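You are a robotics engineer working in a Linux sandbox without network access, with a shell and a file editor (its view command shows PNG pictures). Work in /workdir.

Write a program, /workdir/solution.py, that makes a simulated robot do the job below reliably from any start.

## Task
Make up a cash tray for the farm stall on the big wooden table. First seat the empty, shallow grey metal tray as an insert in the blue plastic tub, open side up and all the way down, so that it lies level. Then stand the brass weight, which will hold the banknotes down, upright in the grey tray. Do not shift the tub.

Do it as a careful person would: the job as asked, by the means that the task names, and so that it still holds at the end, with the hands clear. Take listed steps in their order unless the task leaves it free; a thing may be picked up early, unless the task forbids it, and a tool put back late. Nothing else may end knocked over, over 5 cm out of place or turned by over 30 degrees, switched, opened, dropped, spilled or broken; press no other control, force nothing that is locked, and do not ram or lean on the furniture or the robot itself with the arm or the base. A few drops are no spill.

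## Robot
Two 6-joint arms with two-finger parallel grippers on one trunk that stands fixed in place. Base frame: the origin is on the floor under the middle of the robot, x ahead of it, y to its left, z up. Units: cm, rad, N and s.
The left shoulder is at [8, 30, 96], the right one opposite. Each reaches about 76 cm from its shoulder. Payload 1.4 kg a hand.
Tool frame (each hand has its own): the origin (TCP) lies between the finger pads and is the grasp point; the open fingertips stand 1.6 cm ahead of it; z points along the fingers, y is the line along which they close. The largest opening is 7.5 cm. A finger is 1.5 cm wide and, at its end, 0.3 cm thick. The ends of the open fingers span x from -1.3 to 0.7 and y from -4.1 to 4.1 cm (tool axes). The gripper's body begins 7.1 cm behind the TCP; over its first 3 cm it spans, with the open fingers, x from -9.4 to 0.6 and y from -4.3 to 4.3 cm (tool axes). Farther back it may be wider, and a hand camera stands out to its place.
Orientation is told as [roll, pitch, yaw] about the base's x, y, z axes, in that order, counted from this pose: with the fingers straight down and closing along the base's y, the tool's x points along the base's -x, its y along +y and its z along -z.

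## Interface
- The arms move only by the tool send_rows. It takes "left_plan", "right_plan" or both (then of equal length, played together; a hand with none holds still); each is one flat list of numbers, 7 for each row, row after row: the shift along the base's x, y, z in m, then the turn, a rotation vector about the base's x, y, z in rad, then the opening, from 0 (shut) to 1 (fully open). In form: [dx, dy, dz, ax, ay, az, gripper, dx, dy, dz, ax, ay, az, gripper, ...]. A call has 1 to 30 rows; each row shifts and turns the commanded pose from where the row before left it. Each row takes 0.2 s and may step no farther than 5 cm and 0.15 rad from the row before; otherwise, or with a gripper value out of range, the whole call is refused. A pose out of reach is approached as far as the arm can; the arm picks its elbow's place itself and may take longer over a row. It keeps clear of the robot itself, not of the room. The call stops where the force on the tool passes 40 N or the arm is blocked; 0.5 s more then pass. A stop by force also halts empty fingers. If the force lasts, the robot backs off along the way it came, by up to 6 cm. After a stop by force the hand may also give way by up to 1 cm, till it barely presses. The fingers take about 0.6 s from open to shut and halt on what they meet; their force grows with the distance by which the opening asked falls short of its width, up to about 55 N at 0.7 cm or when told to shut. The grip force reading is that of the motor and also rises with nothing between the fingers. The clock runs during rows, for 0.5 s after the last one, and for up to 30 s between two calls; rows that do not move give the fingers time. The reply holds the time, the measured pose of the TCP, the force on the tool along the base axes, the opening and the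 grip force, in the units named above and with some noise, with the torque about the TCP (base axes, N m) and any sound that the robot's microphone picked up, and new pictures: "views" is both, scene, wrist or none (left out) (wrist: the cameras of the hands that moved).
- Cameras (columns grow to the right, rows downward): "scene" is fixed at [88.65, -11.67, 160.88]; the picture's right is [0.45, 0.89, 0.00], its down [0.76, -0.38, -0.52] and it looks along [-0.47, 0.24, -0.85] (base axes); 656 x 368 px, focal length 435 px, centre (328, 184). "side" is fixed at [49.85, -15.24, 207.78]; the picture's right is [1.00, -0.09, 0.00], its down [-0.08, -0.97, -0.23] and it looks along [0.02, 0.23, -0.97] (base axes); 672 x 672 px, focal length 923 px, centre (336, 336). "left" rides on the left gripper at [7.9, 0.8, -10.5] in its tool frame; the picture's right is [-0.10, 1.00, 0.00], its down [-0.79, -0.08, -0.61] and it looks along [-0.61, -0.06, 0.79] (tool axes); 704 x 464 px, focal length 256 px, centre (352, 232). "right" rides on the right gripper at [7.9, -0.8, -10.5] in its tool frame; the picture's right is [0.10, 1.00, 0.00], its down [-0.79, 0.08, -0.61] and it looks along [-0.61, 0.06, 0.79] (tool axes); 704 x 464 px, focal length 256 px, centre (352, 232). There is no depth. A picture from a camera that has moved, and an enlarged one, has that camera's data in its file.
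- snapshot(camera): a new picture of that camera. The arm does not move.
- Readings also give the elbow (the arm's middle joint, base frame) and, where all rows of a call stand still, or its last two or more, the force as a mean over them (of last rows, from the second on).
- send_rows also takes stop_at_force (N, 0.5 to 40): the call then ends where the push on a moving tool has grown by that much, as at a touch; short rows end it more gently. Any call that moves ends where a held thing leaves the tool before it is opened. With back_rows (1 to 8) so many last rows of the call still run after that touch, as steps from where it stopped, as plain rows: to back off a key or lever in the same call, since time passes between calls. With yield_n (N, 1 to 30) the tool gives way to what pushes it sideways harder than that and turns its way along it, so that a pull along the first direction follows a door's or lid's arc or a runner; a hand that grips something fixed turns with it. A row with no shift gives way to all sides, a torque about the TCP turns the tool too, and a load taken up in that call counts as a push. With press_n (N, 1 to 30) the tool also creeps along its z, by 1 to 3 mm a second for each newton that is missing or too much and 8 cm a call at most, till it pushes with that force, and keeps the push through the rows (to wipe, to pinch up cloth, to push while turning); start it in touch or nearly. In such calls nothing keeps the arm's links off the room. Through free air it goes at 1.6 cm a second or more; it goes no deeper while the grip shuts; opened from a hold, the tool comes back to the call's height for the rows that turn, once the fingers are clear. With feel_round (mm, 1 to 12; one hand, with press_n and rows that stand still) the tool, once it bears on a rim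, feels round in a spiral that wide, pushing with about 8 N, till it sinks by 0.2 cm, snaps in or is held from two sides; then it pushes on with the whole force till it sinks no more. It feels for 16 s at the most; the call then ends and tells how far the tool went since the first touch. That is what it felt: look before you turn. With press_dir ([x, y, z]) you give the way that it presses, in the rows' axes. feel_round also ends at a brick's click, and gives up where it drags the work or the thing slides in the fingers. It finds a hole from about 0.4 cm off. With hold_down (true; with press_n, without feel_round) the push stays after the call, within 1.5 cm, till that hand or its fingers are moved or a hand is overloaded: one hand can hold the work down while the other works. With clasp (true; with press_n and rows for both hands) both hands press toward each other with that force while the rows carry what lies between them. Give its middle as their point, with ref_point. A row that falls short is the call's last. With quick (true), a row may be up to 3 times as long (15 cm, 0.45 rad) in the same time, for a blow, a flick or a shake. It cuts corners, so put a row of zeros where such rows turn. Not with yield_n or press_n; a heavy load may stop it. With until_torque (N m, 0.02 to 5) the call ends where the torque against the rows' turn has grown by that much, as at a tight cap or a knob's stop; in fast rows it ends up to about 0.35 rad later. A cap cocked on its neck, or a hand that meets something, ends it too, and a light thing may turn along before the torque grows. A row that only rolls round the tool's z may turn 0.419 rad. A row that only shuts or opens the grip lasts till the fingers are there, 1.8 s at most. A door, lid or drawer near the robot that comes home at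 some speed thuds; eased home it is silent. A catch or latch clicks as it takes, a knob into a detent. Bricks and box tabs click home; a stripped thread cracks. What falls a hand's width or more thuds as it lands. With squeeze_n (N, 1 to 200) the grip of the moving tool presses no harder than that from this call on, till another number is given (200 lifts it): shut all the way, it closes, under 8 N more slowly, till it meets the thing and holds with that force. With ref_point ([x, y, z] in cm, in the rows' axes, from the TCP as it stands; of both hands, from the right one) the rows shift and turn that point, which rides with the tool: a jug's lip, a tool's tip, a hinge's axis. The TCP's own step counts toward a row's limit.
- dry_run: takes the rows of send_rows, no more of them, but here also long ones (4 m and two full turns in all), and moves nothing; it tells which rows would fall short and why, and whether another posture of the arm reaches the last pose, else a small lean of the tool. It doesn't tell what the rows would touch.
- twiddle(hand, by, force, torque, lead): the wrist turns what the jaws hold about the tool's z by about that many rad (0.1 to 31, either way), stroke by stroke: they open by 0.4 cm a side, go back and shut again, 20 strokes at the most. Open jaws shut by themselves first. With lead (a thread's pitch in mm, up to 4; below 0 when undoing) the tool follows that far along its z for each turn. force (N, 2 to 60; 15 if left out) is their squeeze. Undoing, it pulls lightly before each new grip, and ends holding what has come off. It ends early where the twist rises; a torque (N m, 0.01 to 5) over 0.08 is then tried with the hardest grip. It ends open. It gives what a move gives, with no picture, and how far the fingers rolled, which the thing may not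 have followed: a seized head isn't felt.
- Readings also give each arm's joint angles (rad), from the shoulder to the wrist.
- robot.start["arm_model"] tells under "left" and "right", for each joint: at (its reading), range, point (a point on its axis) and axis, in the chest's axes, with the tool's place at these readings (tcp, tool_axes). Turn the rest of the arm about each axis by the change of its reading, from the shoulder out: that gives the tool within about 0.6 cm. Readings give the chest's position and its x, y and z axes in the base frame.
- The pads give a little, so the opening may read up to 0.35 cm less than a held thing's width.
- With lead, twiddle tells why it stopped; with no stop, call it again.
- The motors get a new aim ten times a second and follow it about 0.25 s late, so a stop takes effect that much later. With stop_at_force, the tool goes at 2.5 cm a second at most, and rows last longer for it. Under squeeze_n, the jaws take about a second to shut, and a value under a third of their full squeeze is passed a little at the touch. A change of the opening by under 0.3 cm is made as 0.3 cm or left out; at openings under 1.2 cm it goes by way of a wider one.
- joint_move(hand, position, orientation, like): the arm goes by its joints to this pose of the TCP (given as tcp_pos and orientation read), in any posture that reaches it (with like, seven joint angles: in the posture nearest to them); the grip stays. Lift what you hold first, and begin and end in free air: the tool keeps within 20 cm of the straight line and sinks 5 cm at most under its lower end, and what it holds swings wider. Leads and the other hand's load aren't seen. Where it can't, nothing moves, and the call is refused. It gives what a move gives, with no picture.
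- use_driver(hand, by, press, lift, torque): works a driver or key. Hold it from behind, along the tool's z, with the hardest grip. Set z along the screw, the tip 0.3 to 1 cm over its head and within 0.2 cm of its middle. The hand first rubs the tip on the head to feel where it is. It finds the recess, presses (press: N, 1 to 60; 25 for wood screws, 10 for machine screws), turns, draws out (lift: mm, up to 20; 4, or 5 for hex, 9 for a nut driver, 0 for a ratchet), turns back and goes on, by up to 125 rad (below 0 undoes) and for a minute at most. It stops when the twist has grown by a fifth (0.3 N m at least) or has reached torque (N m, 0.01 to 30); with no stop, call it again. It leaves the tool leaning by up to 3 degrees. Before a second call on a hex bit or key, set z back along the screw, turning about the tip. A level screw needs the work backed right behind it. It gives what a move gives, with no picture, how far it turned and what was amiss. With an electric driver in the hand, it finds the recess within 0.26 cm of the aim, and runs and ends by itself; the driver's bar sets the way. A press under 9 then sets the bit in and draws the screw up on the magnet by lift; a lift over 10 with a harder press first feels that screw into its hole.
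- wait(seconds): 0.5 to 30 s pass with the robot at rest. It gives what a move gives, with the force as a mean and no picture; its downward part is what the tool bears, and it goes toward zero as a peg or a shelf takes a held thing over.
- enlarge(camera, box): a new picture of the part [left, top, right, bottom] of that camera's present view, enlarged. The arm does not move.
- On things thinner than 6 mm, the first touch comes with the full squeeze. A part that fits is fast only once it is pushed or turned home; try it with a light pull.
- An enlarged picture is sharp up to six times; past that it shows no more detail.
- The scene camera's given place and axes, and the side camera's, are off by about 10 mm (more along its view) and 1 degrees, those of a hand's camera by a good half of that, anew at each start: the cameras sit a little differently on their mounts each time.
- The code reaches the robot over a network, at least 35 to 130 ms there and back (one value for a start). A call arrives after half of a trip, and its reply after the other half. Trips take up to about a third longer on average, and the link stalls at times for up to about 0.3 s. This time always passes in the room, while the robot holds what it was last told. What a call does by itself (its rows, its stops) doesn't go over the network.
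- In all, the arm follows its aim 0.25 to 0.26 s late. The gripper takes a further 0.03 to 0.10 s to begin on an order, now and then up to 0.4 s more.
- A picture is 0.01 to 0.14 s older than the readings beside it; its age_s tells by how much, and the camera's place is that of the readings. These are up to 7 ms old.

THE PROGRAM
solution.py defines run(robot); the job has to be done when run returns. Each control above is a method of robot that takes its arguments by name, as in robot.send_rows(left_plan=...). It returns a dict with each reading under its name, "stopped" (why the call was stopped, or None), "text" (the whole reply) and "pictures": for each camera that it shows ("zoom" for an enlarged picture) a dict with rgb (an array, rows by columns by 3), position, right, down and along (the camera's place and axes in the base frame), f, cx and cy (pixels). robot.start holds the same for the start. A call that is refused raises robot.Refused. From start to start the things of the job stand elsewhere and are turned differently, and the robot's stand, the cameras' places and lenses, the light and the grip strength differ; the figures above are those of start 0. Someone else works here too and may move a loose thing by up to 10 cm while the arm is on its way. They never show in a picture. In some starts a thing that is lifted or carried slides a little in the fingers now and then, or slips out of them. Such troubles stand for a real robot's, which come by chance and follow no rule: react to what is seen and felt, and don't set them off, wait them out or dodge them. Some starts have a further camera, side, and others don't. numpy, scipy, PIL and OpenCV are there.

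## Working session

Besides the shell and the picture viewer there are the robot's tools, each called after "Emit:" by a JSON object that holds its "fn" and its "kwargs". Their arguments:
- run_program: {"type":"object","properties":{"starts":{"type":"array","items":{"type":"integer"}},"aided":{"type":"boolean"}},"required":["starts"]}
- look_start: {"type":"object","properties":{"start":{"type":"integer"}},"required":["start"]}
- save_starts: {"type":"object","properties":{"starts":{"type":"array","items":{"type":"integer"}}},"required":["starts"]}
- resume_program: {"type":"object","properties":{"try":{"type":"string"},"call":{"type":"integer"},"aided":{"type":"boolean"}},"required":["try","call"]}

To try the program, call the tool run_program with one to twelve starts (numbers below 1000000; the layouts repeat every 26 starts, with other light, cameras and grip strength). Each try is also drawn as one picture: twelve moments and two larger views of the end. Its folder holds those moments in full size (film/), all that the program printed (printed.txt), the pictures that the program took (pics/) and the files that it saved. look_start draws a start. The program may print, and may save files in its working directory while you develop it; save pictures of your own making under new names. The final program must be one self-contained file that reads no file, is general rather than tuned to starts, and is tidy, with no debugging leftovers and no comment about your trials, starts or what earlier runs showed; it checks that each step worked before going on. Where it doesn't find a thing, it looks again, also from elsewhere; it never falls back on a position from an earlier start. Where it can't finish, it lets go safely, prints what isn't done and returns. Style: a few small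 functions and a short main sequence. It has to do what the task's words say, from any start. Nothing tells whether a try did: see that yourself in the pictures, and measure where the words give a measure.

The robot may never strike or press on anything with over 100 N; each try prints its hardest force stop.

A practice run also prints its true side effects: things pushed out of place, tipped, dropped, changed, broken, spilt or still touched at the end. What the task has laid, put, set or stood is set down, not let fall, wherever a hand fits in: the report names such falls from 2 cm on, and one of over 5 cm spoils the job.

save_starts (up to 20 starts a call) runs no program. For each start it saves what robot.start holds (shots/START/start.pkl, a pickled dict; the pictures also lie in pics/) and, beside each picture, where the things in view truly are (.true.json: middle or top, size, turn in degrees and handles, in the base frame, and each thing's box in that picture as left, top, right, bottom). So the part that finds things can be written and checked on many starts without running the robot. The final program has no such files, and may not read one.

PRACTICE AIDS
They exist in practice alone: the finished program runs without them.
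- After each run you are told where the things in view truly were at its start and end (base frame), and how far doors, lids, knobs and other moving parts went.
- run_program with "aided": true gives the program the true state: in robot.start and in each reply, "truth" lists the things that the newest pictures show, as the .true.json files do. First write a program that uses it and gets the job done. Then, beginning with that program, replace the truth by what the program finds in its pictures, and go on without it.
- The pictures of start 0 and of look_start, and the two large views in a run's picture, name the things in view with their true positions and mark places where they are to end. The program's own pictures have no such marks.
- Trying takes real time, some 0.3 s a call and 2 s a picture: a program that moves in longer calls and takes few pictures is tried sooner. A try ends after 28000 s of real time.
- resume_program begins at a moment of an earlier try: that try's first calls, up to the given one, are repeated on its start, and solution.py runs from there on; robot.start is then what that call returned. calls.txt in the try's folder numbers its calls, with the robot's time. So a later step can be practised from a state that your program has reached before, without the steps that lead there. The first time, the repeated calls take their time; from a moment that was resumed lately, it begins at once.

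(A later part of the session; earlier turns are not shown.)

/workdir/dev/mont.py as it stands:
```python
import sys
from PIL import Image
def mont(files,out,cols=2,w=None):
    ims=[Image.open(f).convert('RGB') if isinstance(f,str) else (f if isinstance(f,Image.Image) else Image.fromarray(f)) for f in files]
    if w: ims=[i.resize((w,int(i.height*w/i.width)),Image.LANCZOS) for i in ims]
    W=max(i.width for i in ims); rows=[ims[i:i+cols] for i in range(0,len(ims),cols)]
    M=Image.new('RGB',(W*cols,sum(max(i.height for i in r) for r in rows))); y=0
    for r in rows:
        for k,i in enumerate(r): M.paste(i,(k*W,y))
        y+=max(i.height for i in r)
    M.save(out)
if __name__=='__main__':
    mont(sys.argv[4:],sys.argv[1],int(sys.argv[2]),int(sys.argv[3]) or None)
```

View /workdir/m2.png

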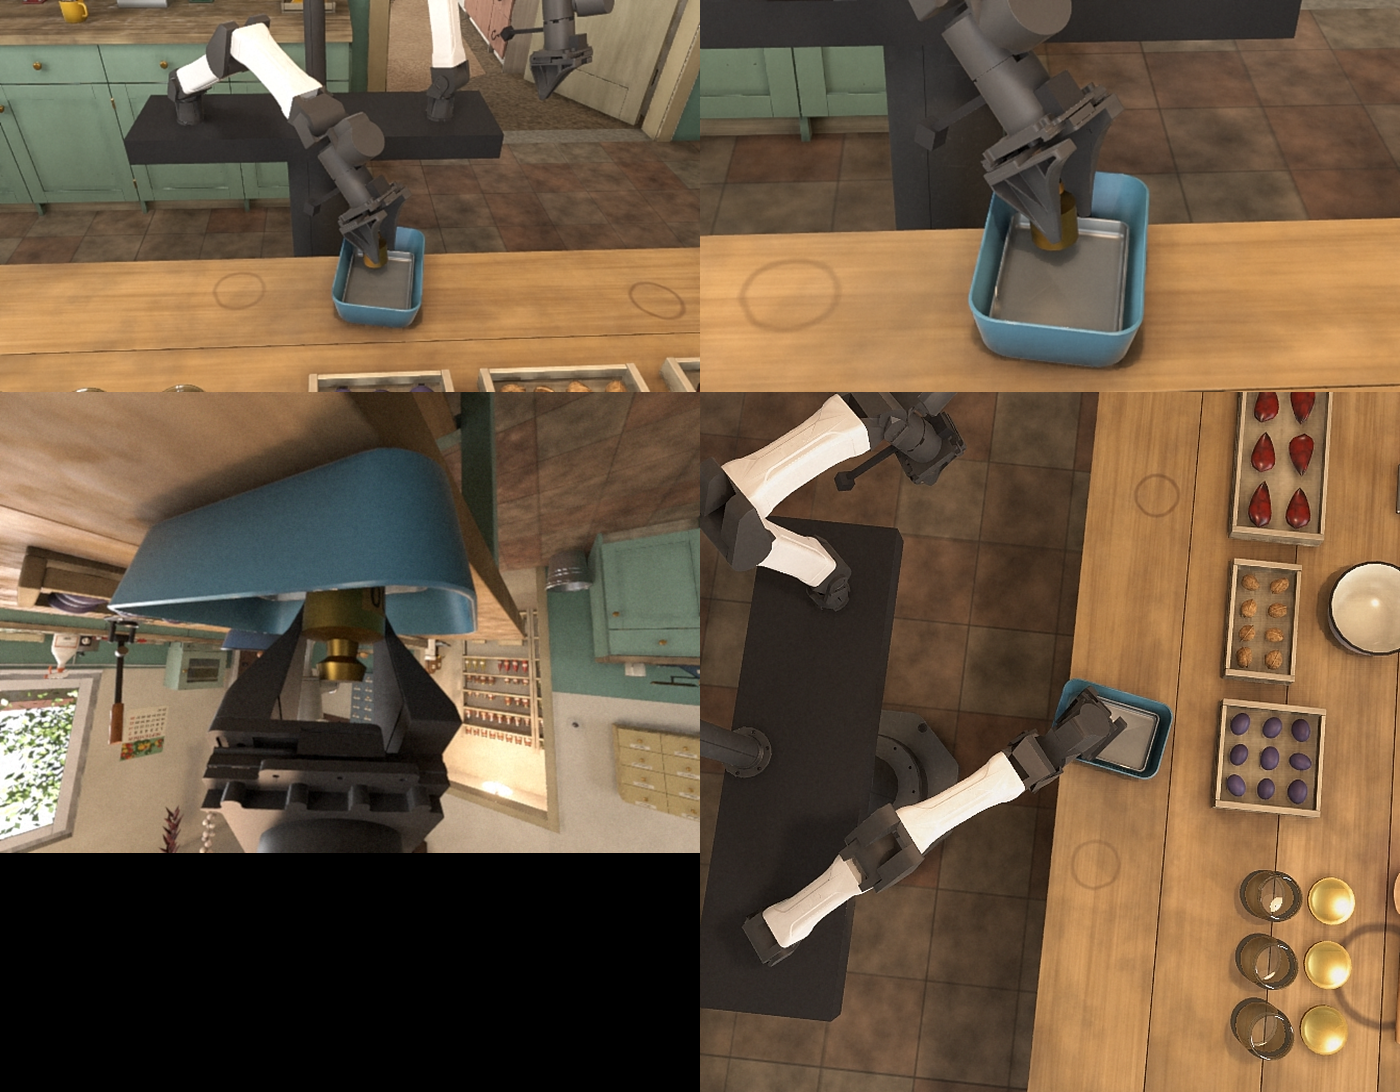

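```bash
cd /workdir && md5sum solution.py dev/core.py && cat > dev/ends.py <<'EOF'
import sys,glob; sys.path.insert(0,'dev')
from mont import mont
from PIL import Image, ImageDraw
ims=[]
for d in sorted(glob.glob(f'runs/{sys.argv[1]}_start*')):
    im=Image.open(sorted(glob.glob(d+'/film/*.png'))[-1]).convert('RGB'); ImageDraw.Draw(im).text((6,6),d[5:],fill=(255,255,0)); ims.append(im)
mont(ims,f'ends_{sys.argv[1]}.png',3,600)
EOF
python3 dev/ends.py 034
```

```text
09f9519ca5cde3e05f0f342bc9093c86  solution.py
09f9519ca5cde3e05f0f342bc9093c86  dev/core.py
```

View /workdir/ends_034.png

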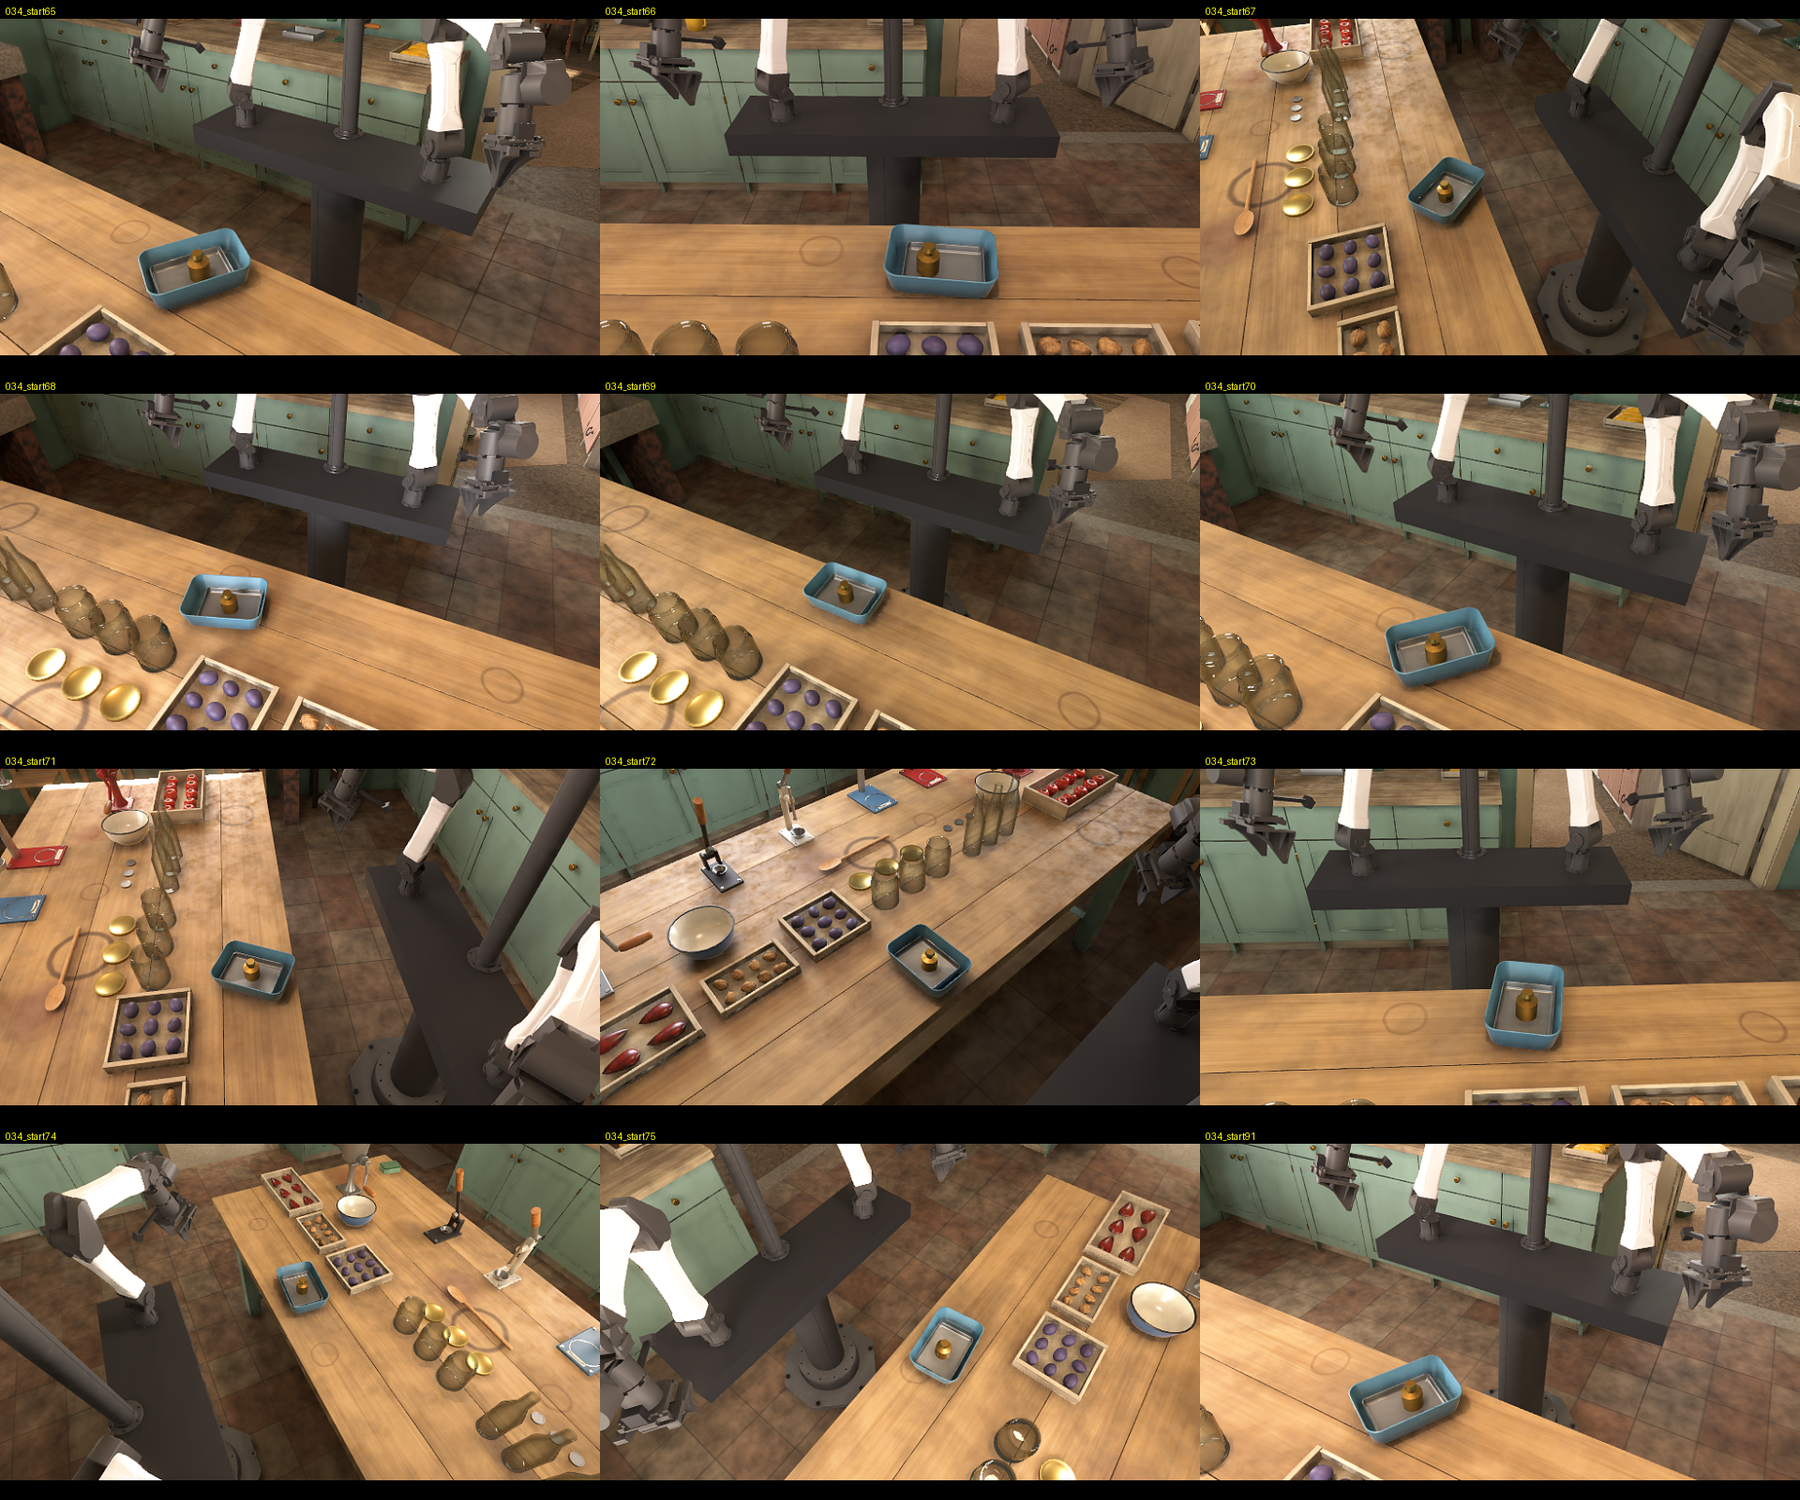

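Emit:
{"fn": "run_program", "kwargs": {"starts": [182,183,184,185,186,187,188,189,190,191,192,193]}}

```text
start 182: the program ran to its end; ended at 294 s after 256 calls; force stops 0; side effects: none; picture: runs/037_start182/film.png
truly, at the start (base frame, cm): nut catch tray middle [58.9, 34.2, 81.0], turned 101.0 degrees; blue tray top [61.4, 13.9, 80.4], turned 54.0 degrees; 500 gram weight middle [66.1, -10.8, 83.0], turned -161.0 degrees; plastic tub middle [61.4, 13.9, 82.7], turned 54.0 degrees
truly, at the end (base frame, cm): nut catch tray middle [62.1, 14.4, 81.4], turned 144.0 degrees; blue tray top [61.5, 13.9, 80.4], turned 54.0 degrees; 500 gram weight middle [62.2, 14.4, 83.8], turned -155.0 degrees
the tray is not where it was; looking again
the tray is in the tub
the weight is in the tray

start 183: the program ran to its end; ended at 195 s after 172 calls; force stops 0; side effects: none; picture: runs/037_start183/film.png
truly, at the start (base frame, cm): nut catch tray middle [59.8, 42.0, 81.0], turned 174.0 degrees; blue tray top [56.7, 7.8, 80.4], turned -129.0 degrees; 500 gram weight middle [48.1, -11.9, 83.0], turned -130.0 degrees; plastic tub middle [56.7, 7.8, 82.7], turned -129.0 degrees; empty jar middle [83.0, -26.0, 85.7], turned 90.0 degrees; empty jar middle [83.0, -37.0, 85.7], turned 90.0 degrees
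truly, at the end (base frame, cm): nut catch tray middle [57.2, 8.1, 81.4], turned 141.0 degrees; blue tray top [56.7, 7.8, 80.4], turned -129.0 degrees; 500 gram weight middle [55.3, 5.9, 83.8], turned -89.0 degrees
the tray is in the tub
the weight is not where it was; looking again
the weight is in the tray

start 184: the program ran to its end; ended at 310 s after 268 calls; force stops 0; side effects: none; picture: runs/037_start184/film.png
truly, at the start (base frame, cm): nut catch tray middle [67.6, 28.7, 81.0], turned 73.0 degrees; blue tray top [59.6, 0.0, 80.4], turned -60.0 degrees; 500 gram weight middle [47.6, -18.8, 83.0], turned 108.0 degrees; plastic tub middle [59.6, 0.0, 82.7], turned -60.0 degrees
truly, at the end (base frame, cm): nut catch tray middle [60.1, -0.8, 81.4], turned -152.0 degrees; blue tray top [59.6, 0.0, 80.4], turned -61.0 degrees; 500 gram weight middle [60.2, -0.6, 83.8], turned 106.0 degrees
the tray is not where it was; looking again
the tray is in the tub
the weight is in the tray

start 185: the program ran to its end; ended at 245 s after 246 calls; force stops 0; side effects: none; picture: runs/037_start185/film.png
truly, at the start (base frame, cm): nut catch tray middle [62.5, 34.1, 81.0], turned 140.0 degrees; blue tray top [58.8, 3.9, 80.4], turned 125.0 degrees; 500 gram weight middle [55.8, -26.7, 83.0], turned -44.0 degrees; plastic tub middle [58.8, 3.9, 82.7], turned 125.0 degrees
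truly, at the end (base frame, cm): nut catch tray middle [59.3, 3.2, 81.4], turned -145.0 degrees; blue tray top [58.8, 3.9, 80.4], turned 125.0 degrees; 500 gram weight middle [59.5, 3.2, 83.8], turned -4.0 degrees
the tray is not where it was; looking again
the tray is in the tub
the weight is in the tray

start 186: the program ran to its end; ended at 281 s after 242 calls; force stops 0; side effects: none; picture: runs/037_start186/film.png
truly, at the start (base frame, cm): nut catch tray middle [64.0, 44.7, 81.0], turned -123.0 degrees; blue tray top [64.9, 12.5, 80.4], turned 108.0 degrees; 500 gram weight middle [58.6, -22.7, 83.0], turned 117.0 degrees
truly, at the end (base frame, cm): nut catch tray middle [65.3, 12.1, 81.4], turned -162.0 degrees; blue tray top [64.9, 12.5, 80.4], turned 108.0 degrees; 500 gram weight middle [65.3, 12.1, 83.8], turned -171.0 degrees
the tray is in the tub
the weight is in the tray

start 187: the program ran to its end; ended at 198 s after 177 calls; force stops 0; side effects: none; picture: runs/037_start187/film.png
truly, at the start (base frame, cm): nut catch tray middle [58.2, 38.5, 81.0], turned 18.0 degrees; blue tray top [54.4, 5.7, 80.4], turned -103.0 degrees; 500 gram weight middle [50.2, -20.4, 83.0], turned -30.0 degrees; plastic tub middle [54.4, 5.7, 82.7], turned -103.0 degrees
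truly, at the end (base frame, cm): nut catch tray middle [54.3, 5.0, 81.4], turned -13.0 degrees; blue tray top [54.4, 5.7, 80.4], turned -103.0 degrees; 500 gram weight middle [54.0, 3.1, 83.8], turned -50.0 degrees
the tray is not where it was; looking again
the tray is in the tub
the weight is in the tray

start 188: the program ran to its end; ended at 188 s after 180 calls; force stops 0; side effects: none; picture: runs/037_start188/film.png
truly, at the start (base frame, cm): nut catch tray middle [62.6, 32.5, 81.0], turned 30.0 degrees; blue tray top [61.5, 9.5, 80.4], turned -89.0 degrees; 500 gram weight middle [47.3, -16.0, 83.0], turned 11.0 degrees; plastic tub middle [61.5, 9.5, 82.7], turned -89.0 degrees
truly, at the end (base frame, cm): nut catch tray middle [61.3, 9.2, 81.4], turned 1.0 degrees; blue tray top [61.5, 9.5, 80.4], turned -89.0 degrees; 500 gram weight middle [61.1, 9.2, 83.8], turned 54.0 degrees
the tray is in the tub
the weight is in the tray

start 189: the program ran to its end; ended at 655 s after 600 calls; force stops 0; side effects: none; picture: runs/037_start189/film.png
truly, at the start (base frame, cm): nut catch tray middle [49.9, 26.4, 81.0], turned -2.0 degrees; blue tray top [58.8, 0.2, 80.4], turned -61.0 degrees; 500 gram weight middle [56.4, -20.8, 83.0], turned 81.0 degrees; plastic tub middle [58.8, 0.2, 82.7], turned -61.0 degrees
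truly, at the end (base frame, cm): nut catch tray middle [59.5, -0.6, 81.4], turned 29.0 degrees; blue tray top [59.0, -0.1, 80.4], turned -61.0 degrees; 500 gram weight middle [60.1, -3.7, 83.8], turned -77.0 degrees
the tray slipped out of the fingers; looking again
the tray slipped out of the fingers; looking again
the tray is in the tub
the weight slipped out of the fingers; looking again
the weight is not seen in the fingers; looking again
the weight slipped out of the fingers; looking again
the weight is not seen in the fingers; looking again
the weight slipped out of the fingers; looking again
the weight is not where it was; looking again
the weight is in the tray

start 190: the program ran to its end; ended at 219 s after 186 calls; force stops 0; side effects: none; picture: runs/037_start190/film.png
truly, at the start (base frame, cm): nut catch tray middle [55.2, 31.4, 81.0], turned 143.0 degrees; blue tray top [58.1, 10.3, 80.4], turned -6.0 degrees; 500 gram weight middle [48.5, -14.4, 83.0], turned -120.0 degrees; plastic tub middle [58.1, 10.3, 82.7], turned -6.0 degrees
truly, at the end (base frame, cm): nut catch tray middle [58.8, 10.2, 81.4], turned 84.0 degrees; blue tray top [58.1, 10.3, 80.4], turned -6.0 degrees; 500 gram weight middle [59.1, 10.1, 83.8], turned -80.0 degrees
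the tray is not where it was; looking again
the tray is in the tub
the weight is in the tray

start 191: the program ran to its end; ended at 409 s after 330 calls; force stops 0; side effects: none; picture: runs/037_start191/film.png
truly, at the start (base frame, cm): nut catch tray middle [57.7, 26.0, 81.0], turned 155.0 degrees; blue tray top [55.4, 2.6, 80.4], turned 176.0 degrees; 500 gram weight middle [56.7, -23.7, 83.0], turned -128.0 degrees; plastic tub middle [55.4, 2.6, 82.7], turned 176.0 degrees
truly, at the end (base frame, cm): nut catch tray middle [56.2, 2.6, 81.4], turned 86.0 degrees; blue tray top [55.4, 2.6, 80.4], turned 176.0 degrees; 500 gram weight middle [56.2, 2.6, 83.8], turned 153.0 degrees
the tray is in the tub
the weight slipped out of the fingers; looking again
the weight is not where it was; looking again
the weight is in the tray

start 192: the program ran to its end; ended at 349 s after 282 calls; force stops 0; side effects: none; picture: runs/037_start192/film.png
truly, at the start (base frame, cm): nut catch tray middle [58.5, 30.0, 81.0], turned 142.0 degrees; blue tray top [57.9, 6.8, 80.4], turned 24.0 degrees; 500 gram weight middle [53.0, -8.4, 83.0], turned -8.0 degrees; plastic tub middle [57.9, 6.8, 82.7], turned 24.0 degrees
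truly, at the end (base frame, cm): nut catch tray middle [58.4, 6.8, 81.4], turned 114.0 degrees; blue tray top [57.9, 6.8, 80.4], turned 24.0 degrees; 500 gram weight middle [57.1, 6.3, 83.8], turned -36.0 degrees
the tray is not where it was; looking again
the tray slipped out of the fingers; looking again
the tray slipped out of the fingers; looking again
the tray is in the tub
the weight slipped out of the fingers; looking again
the weight is in the tray

start 193: the program ran to its end; ended at 287 s after 241 calls; force stops 0; side effects: none; picture: runs/037_start193/film.png
truly, at the start (base frame, cm): nut catch tray middle [61.0, 15.4, 81.0], turned -154.0 degrees; blue tray top [58.8, -12.7, 80.4], turned 92.0 degrees; 500 gram weight middle [57.8, -37.7, 83.0], turned -55.0 degrees; plastic tub middle [58.8, -12.7, 82.7], turned 92.0 degrees
truly, at the end (base frame, cm): nut catch tray middle [58.8, -11.9, 81.4], turned -178.0 degrees; blue tray top [58.8, -12.7, 80.4], turned 92.0 degrees; 500 gram weight middle [58.8, -11.9, 83.8], turned -35.0 degrees
the tray is not where it was; looking again
the tray is in the tub
the weight is in the tray
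```

```bash
cd /workdir && md5sum solution.py runs/037_start193/solution.py runs/034_start65/solution.py && python3 dev/ends.py 037 && cat runs/034_*/printed.txt runs/037_*/printed.txt | sed 's/; looking again//' | sort | uniq -c | sort -rn; grep -c "slipped out" runs/034_*/printed.txt runs/037_*/printed.txt | grep -v ":0"
```

```text
09f9519ca5cde3e05f0f342bc9093c86  solution.py
09f9519ca5cde3e05f0f342bc9093c86  runs/037_start193/solution.py
09f9519ca5cde3e05f0f342bc9093c86  runs/034_start65/solution.py
     24 the weight is in the tray
     24 the tray is in the tub
      9 the tray is not where it was
      8 the weight slipped out of the fingers
      6 the tray slipped out of the fingers
      3 the weight is not where it was
      2 the weight is not seen in the fingers
      2 stopped in row 1 (right hand): the arm was blocked; the commanded pose is now the measured one
      1 the tray does not come in line with its place
runs/034_start66/printed.txt:1
runs/034_start67/printed.txt:1
runs/034_start72/printed.txt:1
runs/034_start73/printed.txt:2
runs/037_start189/printed.txt:5
runs/037_start191/printed.txt:1
runs/037_start192/printed.txt:3
```

View /workdir/ends_037.png

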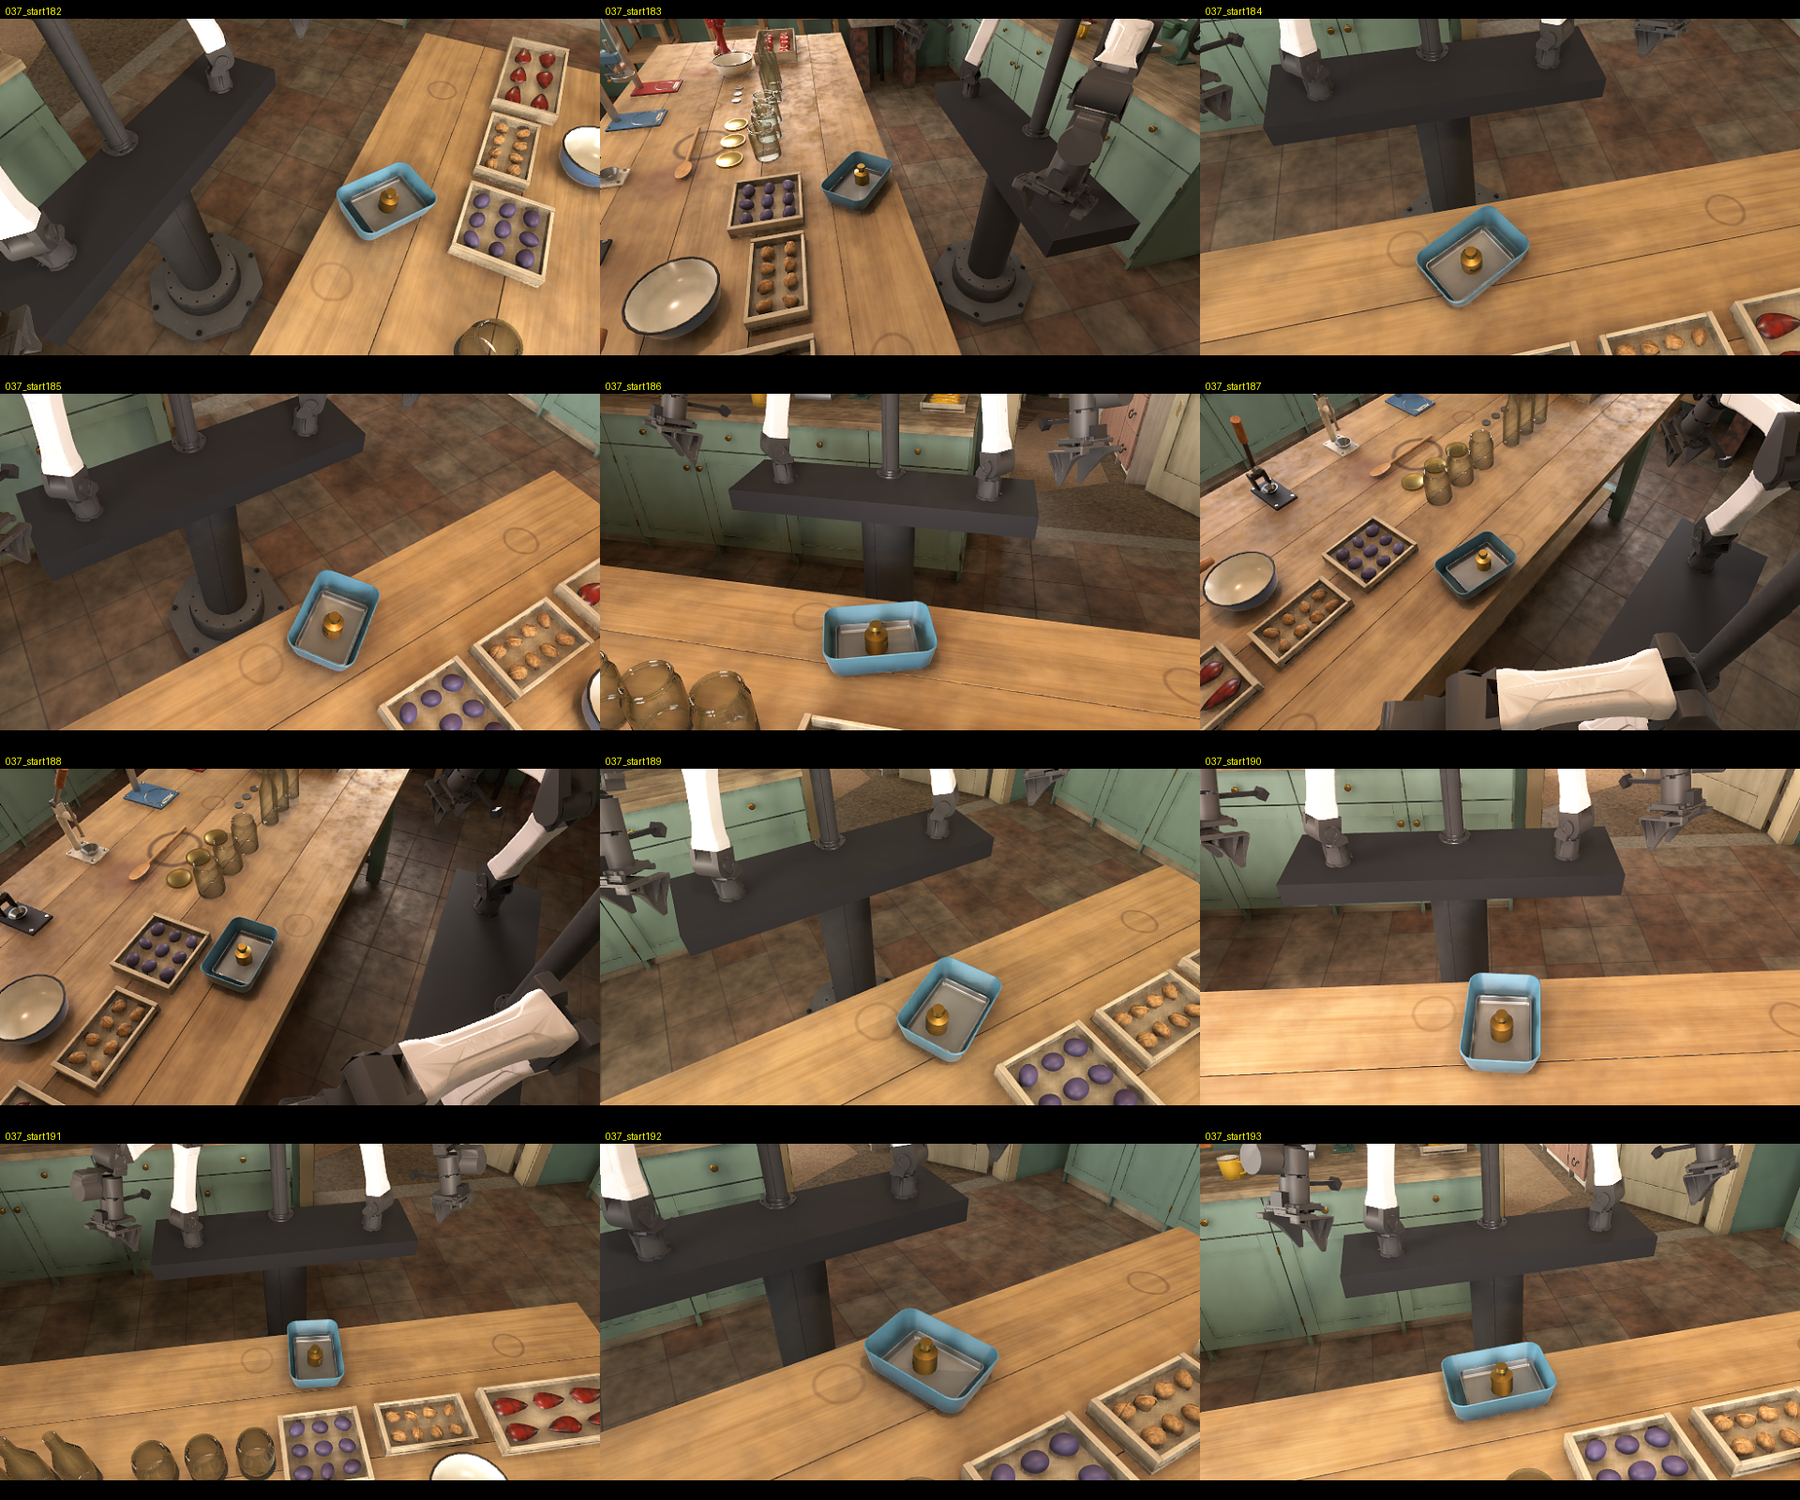

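View /workdir/runs/037_start189/film.png

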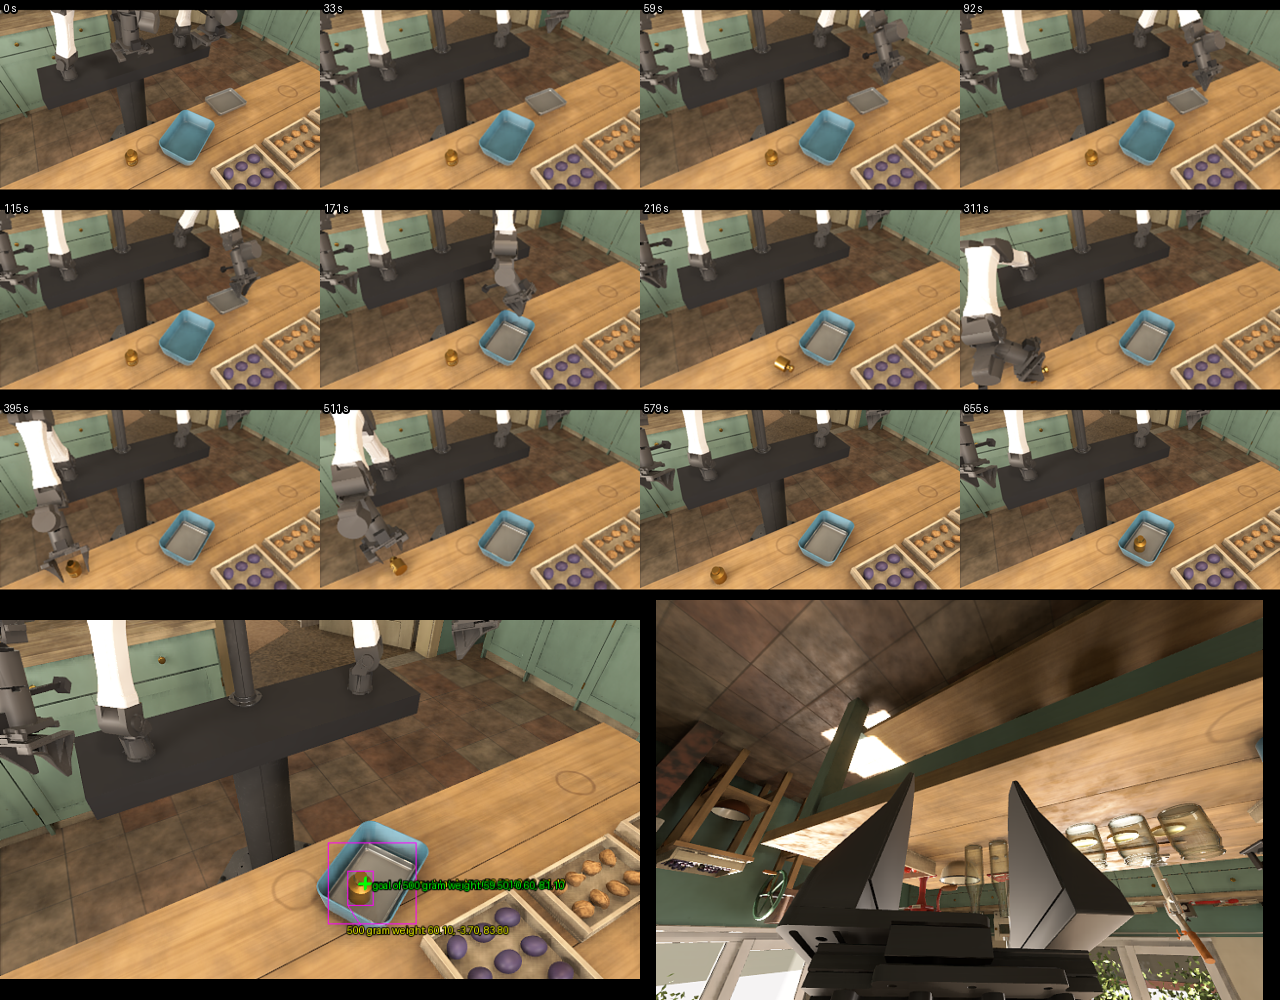

